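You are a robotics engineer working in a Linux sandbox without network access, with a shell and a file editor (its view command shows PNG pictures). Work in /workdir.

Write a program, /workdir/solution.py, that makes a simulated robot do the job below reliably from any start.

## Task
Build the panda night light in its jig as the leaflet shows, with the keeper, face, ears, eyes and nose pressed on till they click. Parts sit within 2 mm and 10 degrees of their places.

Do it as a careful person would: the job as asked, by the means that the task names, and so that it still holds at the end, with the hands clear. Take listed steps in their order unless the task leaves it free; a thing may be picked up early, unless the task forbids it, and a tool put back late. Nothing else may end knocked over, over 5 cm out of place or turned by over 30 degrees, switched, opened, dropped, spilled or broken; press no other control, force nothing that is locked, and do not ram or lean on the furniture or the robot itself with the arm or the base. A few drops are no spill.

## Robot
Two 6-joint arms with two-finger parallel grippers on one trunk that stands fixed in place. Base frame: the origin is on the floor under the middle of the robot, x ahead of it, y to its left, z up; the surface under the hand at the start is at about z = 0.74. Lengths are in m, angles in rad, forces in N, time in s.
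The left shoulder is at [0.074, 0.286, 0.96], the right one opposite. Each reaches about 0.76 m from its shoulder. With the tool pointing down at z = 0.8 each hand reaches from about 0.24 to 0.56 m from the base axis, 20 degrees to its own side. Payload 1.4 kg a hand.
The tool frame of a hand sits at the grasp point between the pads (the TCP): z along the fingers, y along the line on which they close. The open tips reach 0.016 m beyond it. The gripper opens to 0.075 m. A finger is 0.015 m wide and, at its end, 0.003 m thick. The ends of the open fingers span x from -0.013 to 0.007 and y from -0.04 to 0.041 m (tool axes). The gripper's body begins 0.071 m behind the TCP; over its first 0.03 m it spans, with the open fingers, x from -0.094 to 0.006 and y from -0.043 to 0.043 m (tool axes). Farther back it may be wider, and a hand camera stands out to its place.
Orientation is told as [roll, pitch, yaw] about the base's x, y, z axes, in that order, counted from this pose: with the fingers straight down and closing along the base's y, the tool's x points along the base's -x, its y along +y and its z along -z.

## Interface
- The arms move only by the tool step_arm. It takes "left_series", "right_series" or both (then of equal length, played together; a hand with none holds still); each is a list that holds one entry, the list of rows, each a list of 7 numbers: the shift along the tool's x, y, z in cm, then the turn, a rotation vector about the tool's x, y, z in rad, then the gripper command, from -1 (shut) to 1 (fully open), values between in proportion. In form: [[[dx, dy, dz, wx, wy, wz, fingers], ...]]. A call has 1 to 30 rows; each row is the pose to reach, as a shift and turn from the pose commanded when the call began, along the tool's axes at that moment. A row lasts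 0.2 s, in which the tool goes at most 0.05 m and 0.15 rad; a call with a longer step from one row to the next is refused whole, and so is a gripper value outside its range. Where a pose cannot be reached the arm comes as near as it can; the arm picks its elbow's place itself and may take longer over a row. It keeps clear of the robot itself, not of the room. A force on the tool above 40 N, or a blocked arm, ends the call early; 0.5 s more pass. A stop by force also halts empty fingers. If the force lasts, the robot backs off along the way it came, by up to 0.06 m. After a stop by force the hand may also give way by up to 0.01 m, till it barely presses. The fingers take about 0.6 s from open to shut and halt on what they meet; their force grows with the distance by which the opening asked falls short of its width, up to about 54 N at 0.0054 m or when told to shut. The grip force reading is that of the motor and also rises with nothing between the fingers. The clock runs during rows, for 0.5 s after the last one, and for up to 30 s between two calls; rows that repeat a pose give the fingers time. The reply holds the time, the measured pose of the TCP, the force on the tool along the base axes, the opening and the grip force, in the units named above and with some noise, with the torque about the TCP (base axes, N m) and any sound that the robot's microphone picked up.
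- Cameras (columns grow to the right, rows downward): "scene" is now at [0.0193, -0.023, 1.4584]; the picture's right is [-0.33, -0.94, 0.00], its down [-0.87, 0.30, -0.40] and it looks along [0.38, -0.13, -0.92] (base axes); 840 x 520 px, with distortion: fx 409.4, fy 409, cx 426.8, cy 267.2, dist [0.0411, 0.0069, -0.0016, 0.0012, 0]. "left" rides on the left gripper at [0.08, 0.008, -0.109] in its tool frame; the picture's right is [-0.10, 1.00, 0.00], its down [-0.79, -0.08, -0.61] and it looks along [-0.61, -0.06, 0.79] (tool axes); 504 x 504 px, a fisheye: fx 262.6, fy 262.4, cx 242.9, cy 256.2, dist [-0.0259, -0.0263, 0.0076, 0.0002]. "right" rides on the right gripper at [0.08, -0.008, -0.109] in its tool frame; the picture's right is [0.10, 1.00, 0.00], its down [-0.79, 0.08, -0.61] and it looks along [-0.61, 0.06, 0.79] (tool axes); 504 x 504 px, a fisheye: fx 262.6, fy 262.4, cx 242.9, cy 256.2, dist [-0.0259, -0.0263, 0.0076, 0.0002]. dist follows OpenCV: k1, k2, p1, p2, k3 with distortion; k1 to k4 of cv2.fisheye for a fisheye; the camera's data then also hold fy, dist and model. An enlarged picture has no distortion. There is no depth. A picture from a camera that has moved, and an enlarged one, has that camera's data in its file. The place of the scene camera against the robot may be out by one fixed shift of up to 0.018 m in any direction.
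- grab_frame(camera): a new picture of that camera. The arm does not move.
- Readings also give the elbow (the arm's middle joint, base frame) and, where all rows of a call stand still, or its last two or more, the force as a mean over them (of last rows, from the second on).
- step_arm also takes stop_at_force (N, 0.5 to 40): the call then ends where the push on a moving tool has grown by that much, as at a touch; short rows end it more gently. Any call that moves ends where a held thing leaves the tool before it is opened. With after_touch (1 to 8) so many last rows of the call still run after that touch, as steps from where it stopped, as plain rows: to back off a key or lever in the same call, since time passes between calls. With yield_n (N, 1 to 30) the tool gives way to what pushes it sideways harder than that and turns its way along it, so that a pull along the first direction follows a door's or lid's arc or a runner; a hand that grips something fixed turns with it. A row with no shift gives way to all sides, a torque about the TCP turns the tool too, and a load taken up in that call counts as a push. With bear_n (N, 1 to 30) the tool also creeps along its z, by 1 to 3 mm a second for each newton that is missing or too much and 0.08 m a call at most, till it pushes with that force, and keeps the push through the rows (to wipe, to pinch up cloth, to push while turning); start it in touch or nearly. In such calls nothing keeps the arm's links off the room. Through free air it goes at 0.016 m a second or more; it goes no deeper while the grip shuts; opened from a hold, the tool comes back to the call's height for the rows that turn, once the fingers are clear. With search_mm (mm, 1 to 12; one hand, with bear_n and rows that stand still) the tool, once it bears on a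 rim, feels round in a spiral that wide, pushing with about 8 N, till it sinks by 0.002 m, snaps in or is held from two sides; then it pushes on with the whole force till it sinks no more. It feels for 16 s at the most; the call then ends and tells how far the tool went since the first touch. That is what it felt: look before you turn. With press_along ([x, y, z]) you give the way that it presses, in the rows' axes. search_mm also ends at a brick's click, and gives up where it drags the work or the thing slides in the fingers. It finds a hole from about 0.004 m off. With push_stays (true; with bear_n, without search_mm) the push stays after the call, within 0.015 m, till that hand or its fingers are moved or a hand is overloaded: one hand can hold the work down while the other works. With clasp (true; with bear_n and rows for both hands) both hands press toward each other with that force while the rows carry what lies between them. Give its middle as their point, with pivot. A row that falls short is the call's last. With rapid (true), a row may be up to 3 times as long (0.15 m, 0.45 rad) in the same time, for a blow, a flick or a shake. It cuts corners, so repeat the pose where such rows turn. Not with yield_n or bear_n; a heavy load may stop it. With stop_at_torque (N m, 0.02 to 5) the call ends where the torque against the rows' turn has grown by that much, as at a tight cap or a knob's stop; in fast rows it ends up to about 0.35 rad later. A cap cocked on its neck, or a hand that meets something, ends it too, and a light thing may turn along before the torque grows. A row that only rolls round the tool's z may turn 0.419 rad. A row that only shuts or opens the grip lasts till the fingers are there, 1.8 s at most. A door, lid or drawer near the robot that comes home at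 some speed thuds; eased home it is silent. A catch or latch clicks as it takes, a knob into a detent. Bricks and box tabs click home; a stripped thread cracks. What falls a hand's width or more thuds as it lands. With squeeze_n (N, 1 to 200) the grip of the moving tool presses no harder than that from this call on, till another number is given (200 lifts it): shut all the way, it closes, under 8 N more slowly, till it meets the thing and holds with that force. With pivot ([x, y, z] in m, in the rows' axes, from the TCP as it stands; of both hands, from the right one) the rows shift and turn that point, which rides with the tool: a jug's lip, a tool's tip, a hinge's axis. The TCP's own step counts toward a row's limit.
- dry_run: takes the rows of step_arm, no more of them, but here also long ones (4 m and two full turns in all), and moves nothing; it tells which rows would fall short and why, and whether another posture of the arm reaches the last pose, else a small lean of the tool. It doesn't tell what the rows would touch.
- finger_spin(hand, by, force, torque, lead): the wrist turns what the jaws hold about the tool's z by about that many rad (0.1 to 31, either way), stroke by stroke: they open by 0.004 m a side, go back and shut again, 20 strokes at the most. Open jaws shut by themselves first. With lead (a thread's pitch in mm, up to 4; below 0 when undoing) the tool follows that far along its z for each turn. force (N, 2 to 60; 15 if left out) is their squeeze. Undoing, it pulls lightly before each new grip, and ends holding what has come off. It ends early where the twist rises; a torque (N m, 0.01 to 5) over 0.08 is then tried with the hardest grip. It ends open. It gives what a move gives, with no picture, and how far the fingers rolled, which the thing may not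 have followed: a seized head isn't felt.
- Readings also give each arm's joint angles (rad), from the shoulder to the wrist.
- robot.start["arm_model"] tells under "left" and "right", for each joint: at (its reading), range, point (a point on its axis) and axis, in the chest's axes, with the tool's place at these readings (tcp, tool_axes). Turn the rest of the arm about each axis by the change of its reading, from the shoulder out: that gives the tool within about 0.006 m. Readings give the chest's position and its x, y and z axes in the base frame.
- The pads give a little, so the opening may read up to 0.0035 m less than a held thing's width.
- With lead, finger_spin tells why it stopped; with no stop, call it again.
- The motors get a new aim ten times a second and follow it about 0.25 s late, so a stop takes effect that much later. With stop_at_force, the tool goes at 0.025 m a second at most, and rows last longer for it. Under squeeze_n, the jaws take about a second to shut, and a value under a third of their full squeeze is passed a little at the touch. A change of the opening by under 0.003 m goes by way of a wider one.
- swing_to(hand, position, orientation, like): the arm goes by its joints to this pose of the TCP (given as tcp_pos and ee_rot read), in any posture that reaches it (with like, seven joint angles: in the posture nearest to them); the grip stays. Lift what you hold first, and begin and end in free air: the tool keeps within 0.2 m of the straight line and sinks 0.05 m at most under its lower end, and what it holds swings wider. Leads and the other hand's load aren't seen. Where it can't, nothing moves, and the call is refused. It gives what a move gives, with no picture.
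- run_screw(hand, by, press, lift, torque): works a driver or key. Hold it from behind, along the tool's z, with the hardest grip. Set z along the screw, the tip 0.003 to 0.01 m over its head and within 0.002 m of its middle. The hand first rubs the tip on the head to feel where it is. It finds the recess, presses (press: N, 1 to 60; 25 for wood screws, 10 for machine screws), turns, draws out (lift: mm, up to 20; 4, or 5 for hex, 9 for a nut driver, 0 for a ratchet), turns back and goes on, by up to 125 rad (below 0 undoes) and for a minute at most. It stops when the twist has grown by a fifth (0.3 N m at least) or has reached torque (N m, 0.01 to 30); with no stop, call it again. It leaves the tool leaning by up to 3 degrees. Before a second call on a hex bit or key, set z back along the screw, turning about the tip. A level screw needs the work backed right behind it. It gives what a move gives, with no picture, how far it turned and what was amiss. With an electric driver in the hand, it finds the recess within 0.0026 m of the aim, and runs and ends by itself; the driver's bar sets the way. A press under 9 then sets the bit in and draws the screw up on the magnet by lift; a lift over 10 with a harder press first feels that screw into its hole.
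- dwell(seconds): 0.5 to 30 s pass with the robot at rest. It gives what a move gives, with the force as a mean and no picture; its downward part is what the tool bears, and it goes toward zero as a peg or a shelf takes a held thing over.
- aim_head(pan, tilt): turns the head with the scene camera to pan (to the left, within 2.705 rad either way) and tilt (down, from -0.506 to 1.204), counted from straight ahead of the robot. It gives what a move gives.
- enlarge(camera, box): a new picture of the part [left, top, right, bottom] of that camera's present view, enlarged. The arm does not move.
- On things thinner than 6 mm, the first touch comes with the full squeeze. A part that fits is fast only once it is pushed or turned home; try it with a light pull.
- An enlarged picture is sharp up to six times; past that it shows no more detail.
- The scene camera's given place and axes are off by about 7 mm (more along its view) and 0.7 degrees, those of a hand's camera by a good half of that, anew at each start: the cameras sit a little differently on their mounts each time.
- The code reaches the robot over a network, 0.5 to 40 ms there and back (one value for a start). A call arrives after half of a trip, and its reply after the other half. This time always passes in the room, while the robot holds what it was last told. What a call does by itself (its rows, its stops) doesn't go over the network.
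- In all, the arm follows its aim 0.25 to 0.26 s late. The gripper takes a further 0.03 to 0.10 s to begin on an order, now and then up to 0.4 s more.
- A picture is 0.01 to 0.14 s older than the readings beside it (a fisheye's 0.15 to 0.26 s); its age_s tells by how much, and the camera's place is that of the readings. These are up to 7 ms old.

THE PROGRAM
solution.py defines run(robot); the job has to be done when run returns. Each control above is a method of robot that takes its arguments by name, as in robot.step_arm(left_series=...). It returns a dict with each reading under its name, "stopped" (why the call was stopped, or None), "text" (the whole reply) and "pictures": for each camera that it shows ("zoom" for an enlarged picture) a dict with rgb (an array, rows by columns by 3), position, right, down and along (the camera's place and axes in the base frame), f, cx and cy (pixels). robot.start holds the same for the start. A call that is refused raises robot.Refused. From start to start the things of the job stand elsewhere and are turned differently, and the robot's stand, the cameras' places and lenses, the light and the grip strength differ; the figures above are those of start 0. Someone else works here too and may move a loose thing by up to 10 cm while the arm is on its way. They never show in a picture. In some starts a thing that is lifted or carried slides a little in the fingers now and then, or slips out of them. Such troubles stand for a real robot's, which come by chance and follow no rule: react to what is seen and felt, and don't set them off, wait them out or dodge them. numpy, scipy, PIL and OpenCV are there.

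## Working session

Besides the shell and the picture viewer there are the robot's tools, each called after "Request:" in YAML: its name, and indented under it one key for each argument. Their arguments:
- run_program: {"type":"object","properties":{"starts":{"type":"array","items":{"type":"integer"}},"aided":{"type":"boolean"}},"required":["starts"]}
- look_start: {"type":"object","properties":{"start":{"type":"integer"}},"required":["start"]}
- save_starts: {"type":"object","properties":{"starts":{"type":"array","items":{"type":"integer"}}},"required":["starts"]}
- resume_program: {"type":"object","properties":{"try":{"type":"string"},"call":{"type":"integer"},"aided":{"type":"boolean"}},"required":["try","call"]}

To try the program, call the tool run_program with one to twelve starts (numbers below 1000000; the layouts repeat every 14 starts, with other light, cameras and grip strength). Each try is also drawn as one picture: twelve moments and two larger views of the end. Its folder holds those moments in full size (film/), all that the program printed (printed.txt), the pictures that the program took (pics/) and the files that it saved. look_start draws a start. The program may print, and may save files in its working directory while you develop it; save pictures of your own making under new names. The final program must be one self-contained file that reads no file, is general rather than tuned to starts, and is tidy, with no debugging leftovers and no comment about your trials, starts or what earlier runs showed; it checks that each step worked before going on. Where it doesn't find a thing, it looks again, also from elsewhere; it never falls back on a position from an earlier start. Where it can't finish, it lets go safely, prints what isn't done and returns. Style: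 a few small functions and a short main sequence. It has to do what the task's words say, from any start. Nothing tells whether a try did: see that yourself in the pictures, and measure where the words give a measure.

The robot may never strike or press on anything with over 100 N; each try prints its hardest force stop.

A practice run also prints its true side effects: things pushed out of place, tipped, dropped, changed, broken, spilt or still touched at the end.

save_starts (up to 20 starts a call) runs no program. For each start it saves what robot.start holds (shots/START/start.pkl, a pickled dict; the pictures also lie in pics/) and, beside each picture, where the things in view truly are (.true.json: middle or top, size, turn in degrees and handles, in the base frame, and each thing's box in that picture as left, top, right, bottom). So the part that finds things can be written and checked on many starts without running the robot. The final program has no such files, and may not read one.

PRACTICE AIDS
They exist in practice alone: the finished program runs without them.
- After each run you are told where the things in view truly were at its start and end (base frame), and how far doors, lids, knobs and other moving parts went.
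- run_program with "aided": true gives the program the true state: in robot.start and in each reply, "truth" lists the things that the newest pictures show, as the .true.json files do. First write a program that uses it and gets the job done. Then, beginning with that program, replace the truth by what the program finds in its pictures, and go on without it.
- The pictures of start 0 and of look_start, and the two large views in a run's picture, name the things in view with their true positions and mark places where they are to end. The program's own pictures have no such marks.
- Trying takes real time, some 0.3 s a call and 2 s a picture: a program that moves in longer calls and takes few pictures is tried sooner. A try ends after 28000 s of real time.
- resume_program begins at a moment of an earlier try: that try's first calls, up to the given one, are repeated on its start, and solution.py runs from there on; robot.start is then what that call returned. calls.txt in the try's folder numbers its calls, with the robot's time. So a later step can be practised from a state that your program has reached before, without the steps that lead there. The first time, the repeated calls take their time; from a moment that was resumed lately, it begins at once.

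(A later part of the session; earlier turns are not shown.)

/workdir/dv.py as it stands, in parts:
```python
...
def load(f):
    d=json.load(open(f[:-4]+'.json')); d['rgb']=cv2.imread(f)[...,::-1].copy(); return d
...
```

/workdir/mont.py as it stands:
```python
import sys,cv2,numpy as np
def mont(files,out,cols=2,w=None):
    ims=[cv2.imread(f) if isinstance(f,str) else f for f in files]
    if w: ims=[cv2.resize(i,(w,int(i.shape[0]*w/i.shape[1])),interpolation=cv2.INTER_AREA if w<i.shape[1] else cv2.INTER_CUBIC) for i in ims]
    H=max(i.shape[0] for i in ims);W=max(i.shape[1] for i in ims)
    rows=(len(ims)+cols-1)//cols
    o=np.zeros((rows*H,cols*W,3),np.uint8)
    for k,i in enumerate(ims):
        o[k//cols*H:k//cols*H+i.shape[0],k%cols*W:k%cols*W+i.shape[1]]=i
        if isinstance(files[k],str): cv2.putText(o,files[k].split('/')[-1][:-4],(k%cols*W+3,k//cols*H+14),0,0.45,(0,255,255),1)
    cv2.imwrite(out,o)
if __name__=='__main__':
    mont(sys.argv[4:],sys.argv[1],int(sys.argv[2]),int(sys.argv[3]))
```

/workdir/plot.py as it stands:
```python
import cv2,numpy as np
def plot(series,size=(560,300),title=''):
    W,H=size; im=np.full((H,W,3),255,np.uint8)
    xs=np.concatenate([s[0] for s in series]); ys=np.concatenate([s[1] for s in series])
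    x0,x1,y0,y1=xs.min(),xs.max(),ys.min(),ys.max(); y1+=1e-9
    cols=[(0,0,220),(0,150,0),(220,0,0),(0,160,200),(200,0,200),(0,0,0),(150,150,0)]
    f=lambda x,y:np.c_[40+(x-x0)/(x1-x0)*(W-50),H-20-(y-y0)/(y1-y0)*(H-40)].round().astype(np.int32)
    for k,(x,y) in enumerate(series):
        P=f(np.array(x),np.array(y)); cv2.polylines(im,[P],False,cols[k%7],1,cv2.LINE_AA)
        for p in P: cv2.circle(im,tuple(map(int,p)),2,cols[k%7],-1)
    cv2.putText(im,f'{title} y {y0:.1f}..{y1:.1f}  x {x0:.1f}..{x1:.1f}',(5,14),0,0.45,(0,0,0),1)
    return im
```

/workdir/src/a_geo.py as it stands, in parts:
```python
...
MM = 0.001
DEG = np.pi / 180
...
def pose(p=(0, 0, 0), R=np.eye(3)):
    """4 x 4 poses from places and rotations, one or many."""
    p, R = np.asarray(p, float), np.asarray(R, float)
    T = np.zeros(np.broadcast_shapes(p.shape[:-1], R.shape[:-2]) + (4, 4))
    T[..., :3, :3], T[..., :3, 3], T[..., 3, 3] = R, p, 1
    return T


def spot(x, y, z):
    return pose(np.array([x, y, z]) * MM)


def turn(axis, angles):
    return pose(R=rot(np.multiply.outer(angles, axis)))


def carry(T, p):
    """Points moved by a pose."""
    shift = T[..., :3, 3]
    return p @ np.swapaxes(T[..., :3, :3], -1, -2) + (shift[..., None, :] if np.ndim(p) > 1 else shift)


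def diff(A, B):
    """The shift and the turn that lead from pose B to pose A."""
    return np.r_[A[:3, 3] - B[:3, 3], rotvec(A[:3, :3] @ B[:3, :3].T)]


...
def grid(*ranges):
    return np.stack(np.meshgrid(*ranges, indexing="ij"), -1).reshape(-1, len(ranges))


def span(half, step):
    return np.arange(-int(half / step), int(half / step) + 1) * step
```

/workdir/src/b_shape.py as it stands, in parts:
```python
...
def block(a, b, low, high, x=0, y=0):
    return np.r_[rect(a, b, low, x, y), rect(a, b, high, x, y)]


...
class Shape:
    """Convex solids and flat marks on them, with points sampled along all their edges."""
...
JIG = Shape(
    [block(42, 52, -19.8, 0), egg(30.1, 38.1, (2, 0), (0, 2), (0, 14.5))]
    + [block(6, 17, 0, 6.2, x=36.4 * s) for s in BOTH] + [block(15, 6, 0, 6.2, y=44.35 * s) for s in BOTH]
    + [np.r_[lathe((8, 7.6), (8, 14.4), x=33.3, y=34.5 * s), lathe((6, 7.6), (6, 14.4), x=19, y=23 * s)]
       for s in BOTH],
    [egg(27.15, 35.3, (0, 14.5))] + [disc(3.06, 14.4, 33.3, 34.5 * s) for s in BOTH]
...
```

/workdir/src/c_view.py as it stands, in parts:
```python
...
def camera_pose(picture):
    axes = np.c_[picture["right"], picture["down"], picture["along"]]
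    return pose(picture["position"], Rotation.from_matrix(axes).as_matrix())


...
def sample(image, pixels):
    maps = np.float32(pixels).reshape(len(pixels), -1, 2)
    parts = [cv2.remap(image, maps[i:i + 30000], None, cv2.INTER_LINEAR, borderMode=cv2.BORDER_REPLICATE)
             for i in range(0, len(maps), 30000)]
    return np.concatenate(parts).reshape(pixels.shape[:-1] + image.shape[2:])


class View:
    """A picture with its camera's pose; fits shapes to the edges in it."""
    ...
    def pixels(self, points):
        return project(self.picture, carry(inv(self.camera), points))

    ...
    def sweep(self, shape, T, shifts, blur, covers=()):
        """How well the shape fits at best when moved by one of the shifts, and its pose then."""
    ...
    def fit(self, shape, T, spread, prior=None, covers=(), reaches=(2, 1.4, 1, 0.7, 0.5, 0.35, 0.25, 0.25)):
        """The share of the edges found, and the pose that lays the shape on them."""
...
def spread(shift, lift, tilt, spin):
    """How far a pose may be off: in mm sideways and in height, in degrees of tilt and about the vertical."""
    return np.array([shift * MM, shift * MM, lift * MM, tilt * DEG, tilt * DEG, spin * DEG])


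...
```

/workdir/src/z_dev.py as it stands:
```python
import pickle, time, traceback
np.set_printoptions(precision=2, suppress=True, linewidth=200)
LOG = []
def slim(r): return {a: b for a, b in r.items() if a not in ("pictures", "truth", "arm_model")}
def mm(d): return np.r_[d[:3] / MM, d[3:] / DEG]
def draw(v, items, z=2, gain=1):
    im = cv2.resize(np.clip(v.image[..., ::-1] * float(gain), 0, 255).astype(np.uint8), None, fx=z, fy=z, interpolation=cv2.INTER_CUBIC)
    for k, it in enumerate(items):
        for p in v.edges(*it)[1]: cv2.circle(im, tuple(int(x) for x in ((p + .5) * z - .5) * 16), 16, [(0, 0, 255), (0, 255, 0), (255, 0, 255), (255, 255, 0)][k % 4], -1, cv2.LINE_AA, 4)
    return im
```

View /workdir/m.png

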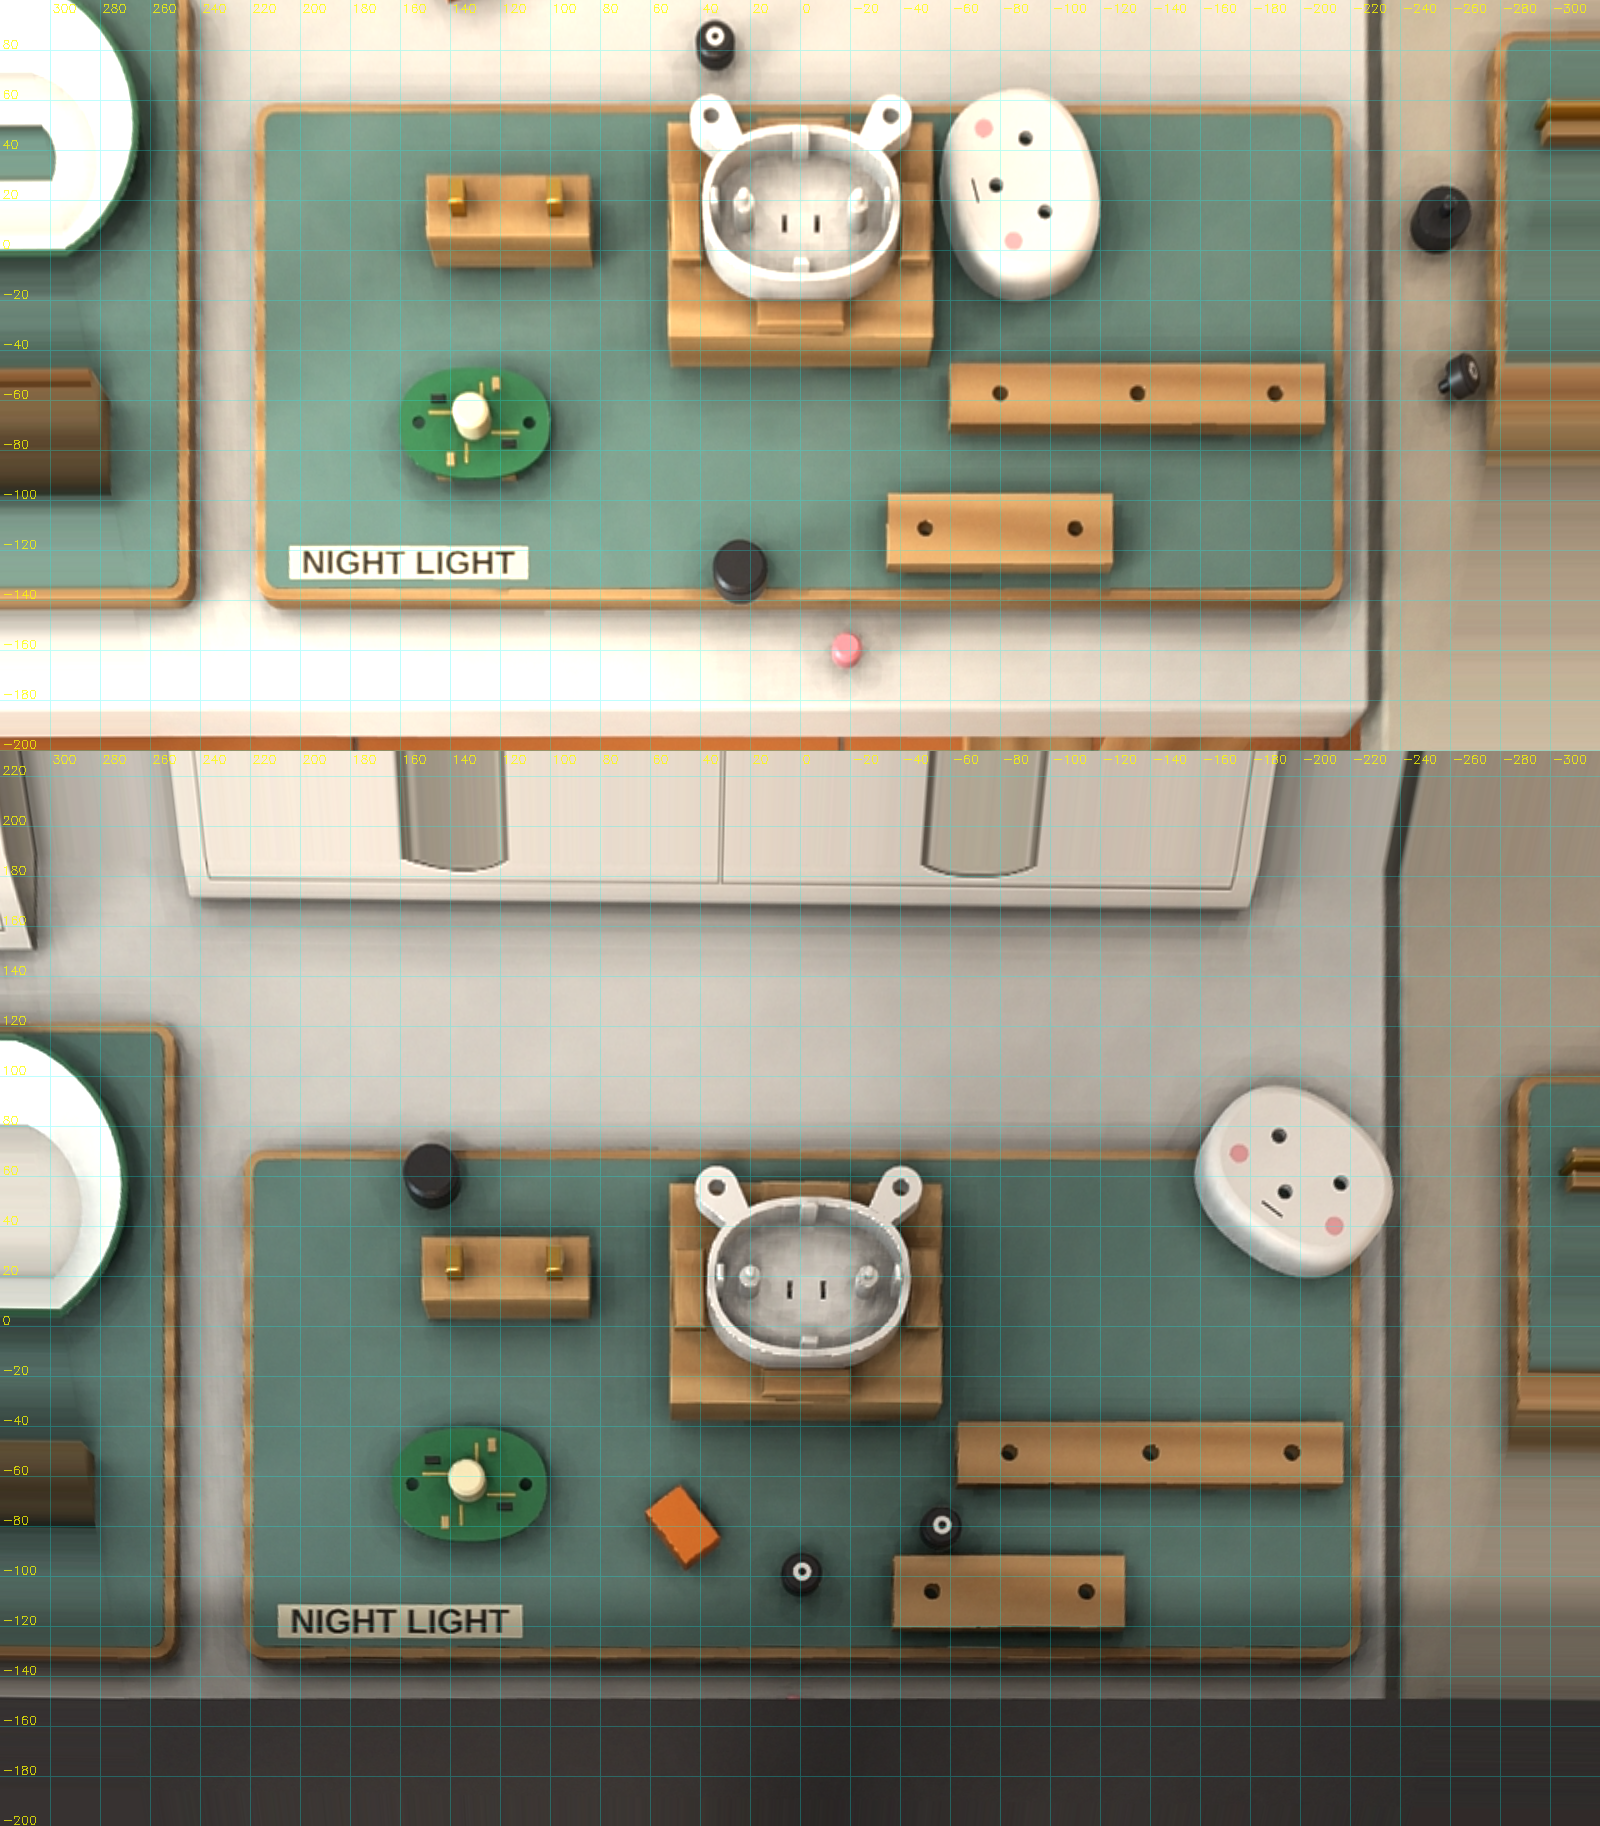

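```bash
cd /workdir && python3 - <<'E'
from dv import *
ims=[]
for st in(14,16,18,20,21,24,25,26,27):
    d=pickle.load(open(f'runs/014_start{st}/log.pkl','rb')); p=d['zooms'][0]; ims.append(p['rgb'][...,::-1].copy())
    p=d['zooms'][1]; v=View(p,camera_pose(p))
    sc, T = v.fit(JIG, v.sweep(JIG, d['T'], grid(span(.01,.001),span(.01,.001),[0]), 2*MM)[1], spread(10,10,1,3))
    b=[t for t in d['truth'] if 'green circuit' in t['name']][0]['centre']; J=pose([b[0]+.07,b[1]-.13,.772]); D=J@inv(T)
    def col(P):
        best=min(d['zooms'][2:],key=lambda z:norm(View(z,D@camera_pose(z)).pixels(P)-[420,260])); v=View(best,D@camera_pose(best))
        return np.median(sample(v.image,v.pixels(P+grid(span(.004,.001),span(.004,.001),[0]))[None])[0],0).astype(int)
    o={'mat':col(carry(J,np.array([-30,180,-20])*MM)),'wood':col(carry(J,np.array([-57,-160,-12])*MM)),'tab':col(carry(J,np.array([120,60,-32])*MM))}
    for t in d['truth']:
        k=t['name'].split()[-1]
        if k in('ear','nose','keeper','face') and t['centre'][0]>.2 and 'outlet' not in t['name']: o[k]=col(np.array(t['centre'])+Z*.003)
    print(st,' '.join(f'{k}{v}' for k,v in sorted(o.items())))
mont(ims,'m.png',3)
E
```

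```text
14 ear[40 38 37] face[172 163 154] keeper[163  83  31] mat[76 98 90] tab[165 158 150] wood[133  98  62]
16 ear[40 37 37] face[202 192 184] keeper[190 103  49] mat[ 88 112 104] nose[162  95  98] tab[153 146 139] wood[152 111  71]
18 ear[45 43 44] face[187 179 170] keeper[197 104  40] mat[ 88 114 106] nose[187 113 117] tab[182 177 168] wood[137 102  66]
20 ear[30 29 29] face[163 156 146] keeper[190 100  38] mat[ 87 113 104] nose[158  94  98] tab[181 176 167] wood[136 101  65]
21 ear[39 36 36] face[178 166 158] keeper[177  90  35] mat[ 81 101  93] nose[176 103 108] tab[150 141 133] wood[144 104  67]
24 ear[43 38 36] face[213 205 196] keeper[161  81  33] mat[ 88 112 103] nose[151  88  91] tab[168 161 152] wood[137 101  64]
25 ear[37 36 37] face[166 162 156] keeper[179  98  35] mat[45 61 58] nose[157  97 103] tab[157 153 145] wood[126  97  62]
26 ear[48 46 47] face[202 196 189] keeper[226 124  46] mat[ 91 120 113] nose[204 126 133] tab[195 191 184] wood[150 114  75]
27 ear[52 49 46] face[215 202 185] keeper[219 113  44] mat[ 99 124 110] nose[215 129 130] tab[205 193 178] wood[159 116  72]
```

View /workdir/m.png

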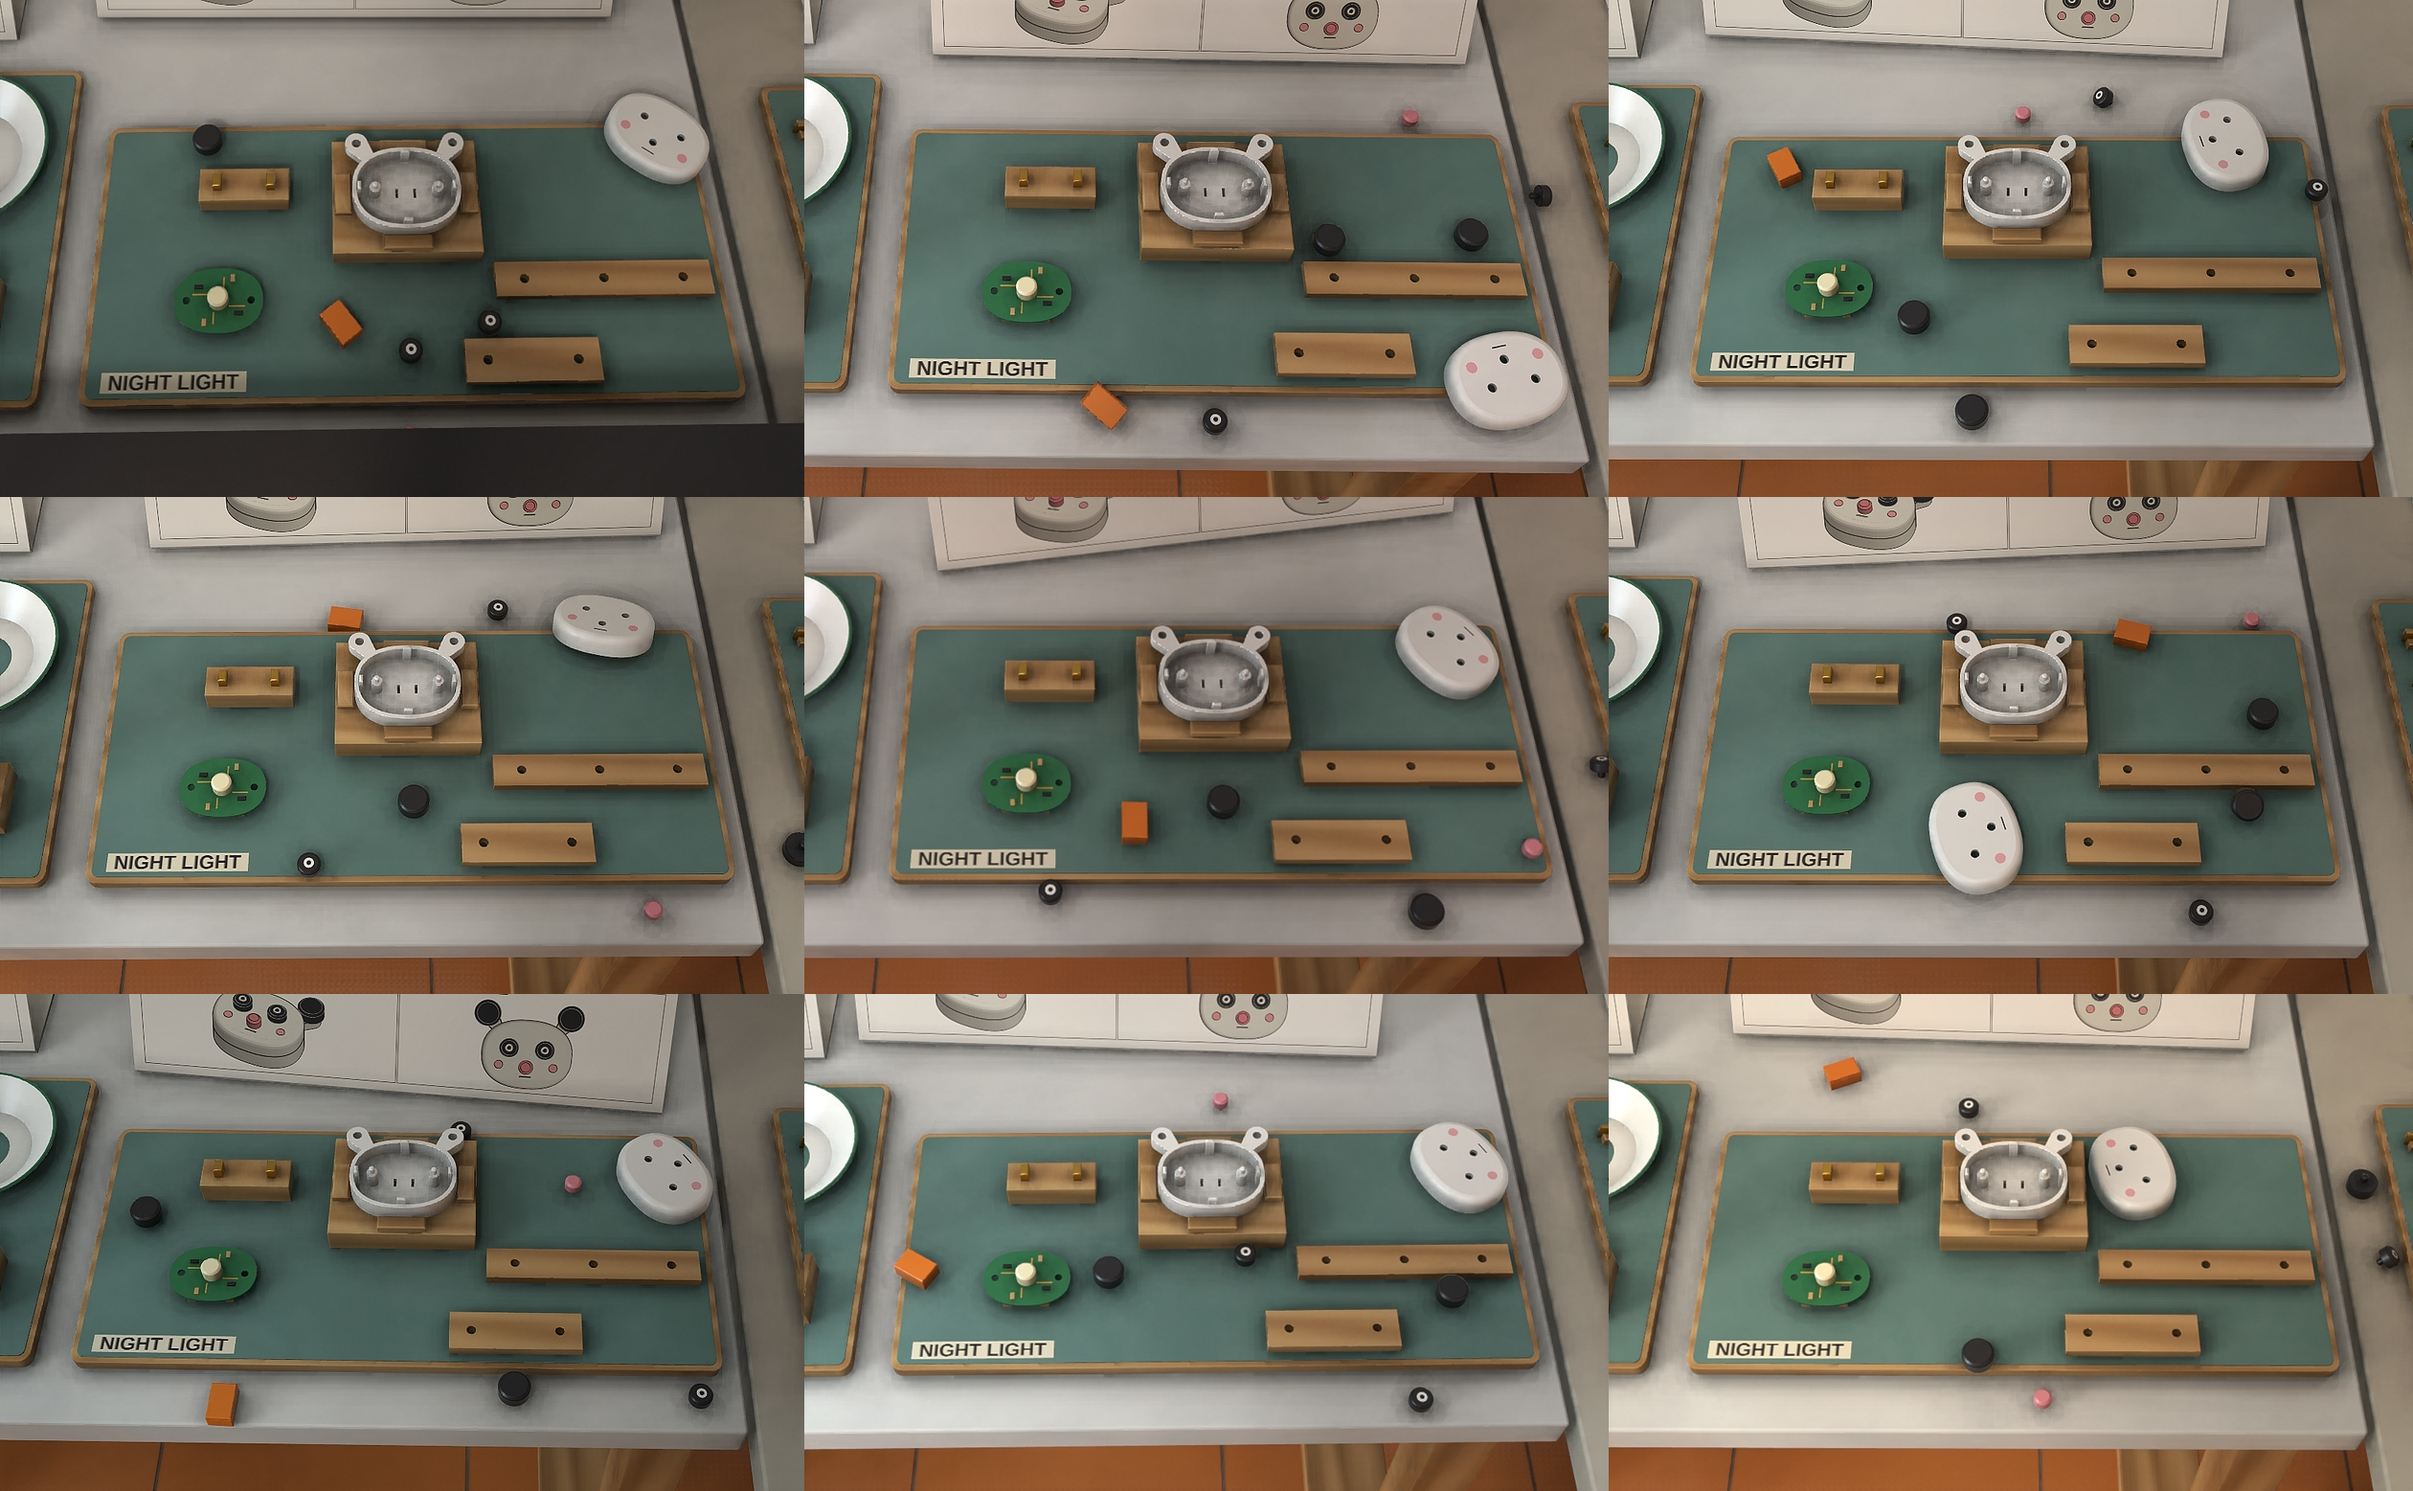

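```bash
cd /workdir && python3 - <<'E'
from dv import *
from scipy.optimize import minimize
ims=[]
def leaf(w,h,lean): return Shape([carry(turn(Y,lean*DEG),block(1,w,0,h,x=1))],step=4*MM,creases=False)
for st in(14,16,18,20,21,24,25,26,27):
    d=pickle.load(open(f'runs/014_start{st}/log.pkl','rb')); p=d['zooms'][1]; v=View(p,camera_pose(p))
    sc, T = v.fit(JIG, v.sweep(JIG, d['T'], grid(span(.01,.001),span(.01,.001),[0]), 2*MM)[1], spread(10,10,1,3))
    v=View(d['full'],inv(T)@camera_pose(d['full']))
    res=[]
    for w,h,lean in grid([190,200,210,220],[260,275,290],[12,18]):
        sh=leaf(w,h,lean); s,L=max((v.sweep(sh,spot(150,0,-32)@turn(Z,a*DEG),grid(span(.08,.005),span(.08,.005),[0]),8*MM) for a in span(9,3)),key=lambda r:r[0]); res.append((s,w,h,lean,L))
    s,w,h,lean,L=max(res,key=lambda r:r[0]); sh=leaf(w,h,lean); sc,L=v.fit(sh,L,spread(10,1,2,3),reaches=(8,6,4,3)); print(st,round(float(s),2),w,h,lean,sc,mm(diff(L,np.eye(4)))); ims.append(draw(v,[(sh,L)],1)[60:400,200:700])
mont(ims,'m.png',3)
E
```

```text
14 0.6 200 290 18 0.5566318246180856 [170.9   36.17 -32.09   0.05  -0.14  -0.49]
16 0.63 200 290 18 0.7092421462141222 [141.72  11.04 -32.01   2.37  -0.04   1.04]
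18 0.62 200 290 18 0.6413629229540388 [164.87  39.91 -32.05  -0.06  -1.44  -3.41]
20 0.62 200 290 18 0.6988460931664764 [161.84   4.32 -32.04   1.71  -0.32   2.61]
21 0.59 200 290 18 0.6583098896657144 [154.16   8.96 -31.98   0.91  -0.2    8.71]
24 0.6 200 290 18 0.6316520988260779 [144.53   6.89 -31.98   0.55  -0.22   3.59]
25 0.52 200 290 12 0.6457683741296091 [116.27   2.79 -32.02  -1.94   0.52  -6.68]
26 0.62 200 290 12 0.5457524494056455 [161.5   64.29 -32.01  -0.97   0.53  -4.  ]
27 0.62 200 290 12 0.5734480486772066 [169.98  19.94 -31.88   0.78   2.6   -1.37]
```

View /workdir/m.png

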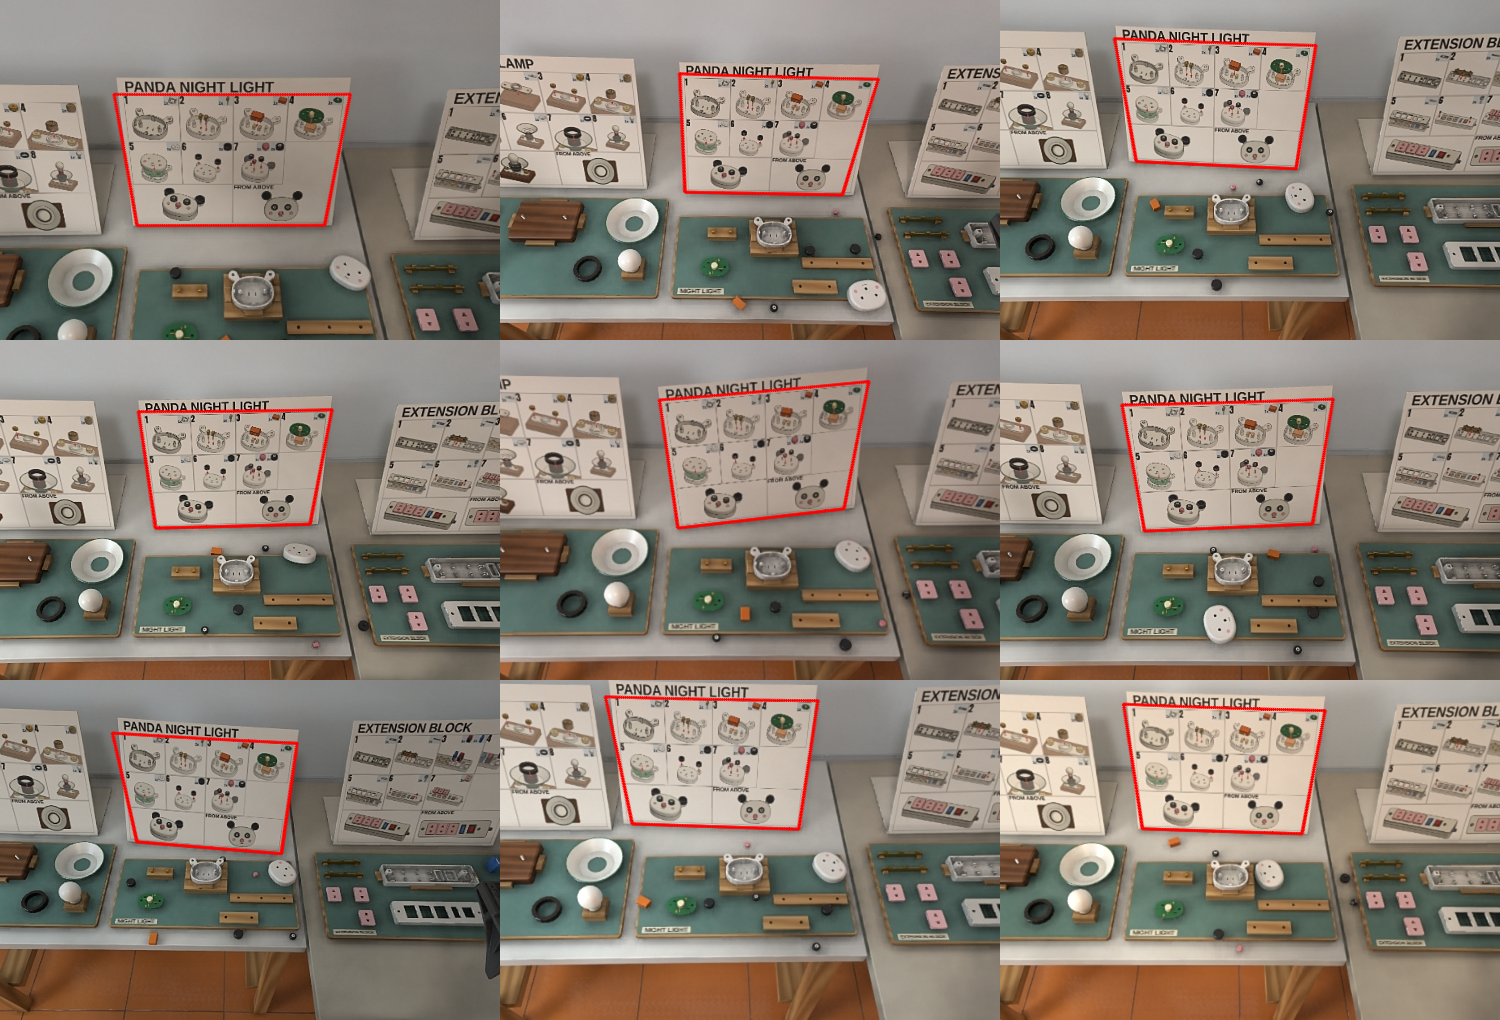

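```bash
cd /workdir && python3 - <<'E'
from dv import *
def leaf(p): return Shape([carry(turn(Y,p[2]*DEG),block(1,p[0],0,p[1],x=1))],step=4*MM,creases=False)
data=[]
for st,x,y,a in((14,171,36,-.5),(16,142,11,1),(18,165,40,-3.4),(21,154,9,8.7),(25,116,3,-6.7),(27,170,20,-1.4)):
    d=pickle.load(open(f'runs/014_start{st}/log.pkl','rb')); p=d['zooms'][1]; v=View(p,camera_pose(p))
    sc, T = v.fit(JIG, v.sweep(JIG, d['T'], grid(span(.01,.001),span(.01,.001),[0]), 2*MM)[1], spread(10,10,1,3))
    data.append((View(d['full'],inv(T)@camera_pose(d['full'])),spot(x,y,-32)@turn(Z,a*DEG)))
res=[]
for p in grid([205,210],[280,290,300,310,320,330,340],[10,15,20,25,30,35]):
    sh=leaf(p); res.append((np.mean([v.sweep(sh,T,grid(span(.012,.003),span(.012,.003),[0]),4*MM)[0] for v,T in data]),*p))
print(np.array(sorted(res)[::-1][:10]))
E
```

```text
[[  0.72 210.   310.    30.  ]
 [  0.67 205.   310.    25.  ]
 [  0.67 210.   300.    30.  ]
 [  0.67 210.   300.    25.  ]
 [  0.65 205.   310.    20.  ]
 [  0.64 210.   310.    25.  ]
 [  0.62 210.   310.    35.  ]
 [  0.61 210.   280.    30.  ]
 [  0.61 210.   280.    25.  ]
 [  0.6  205.   310.    30.  ]]
```

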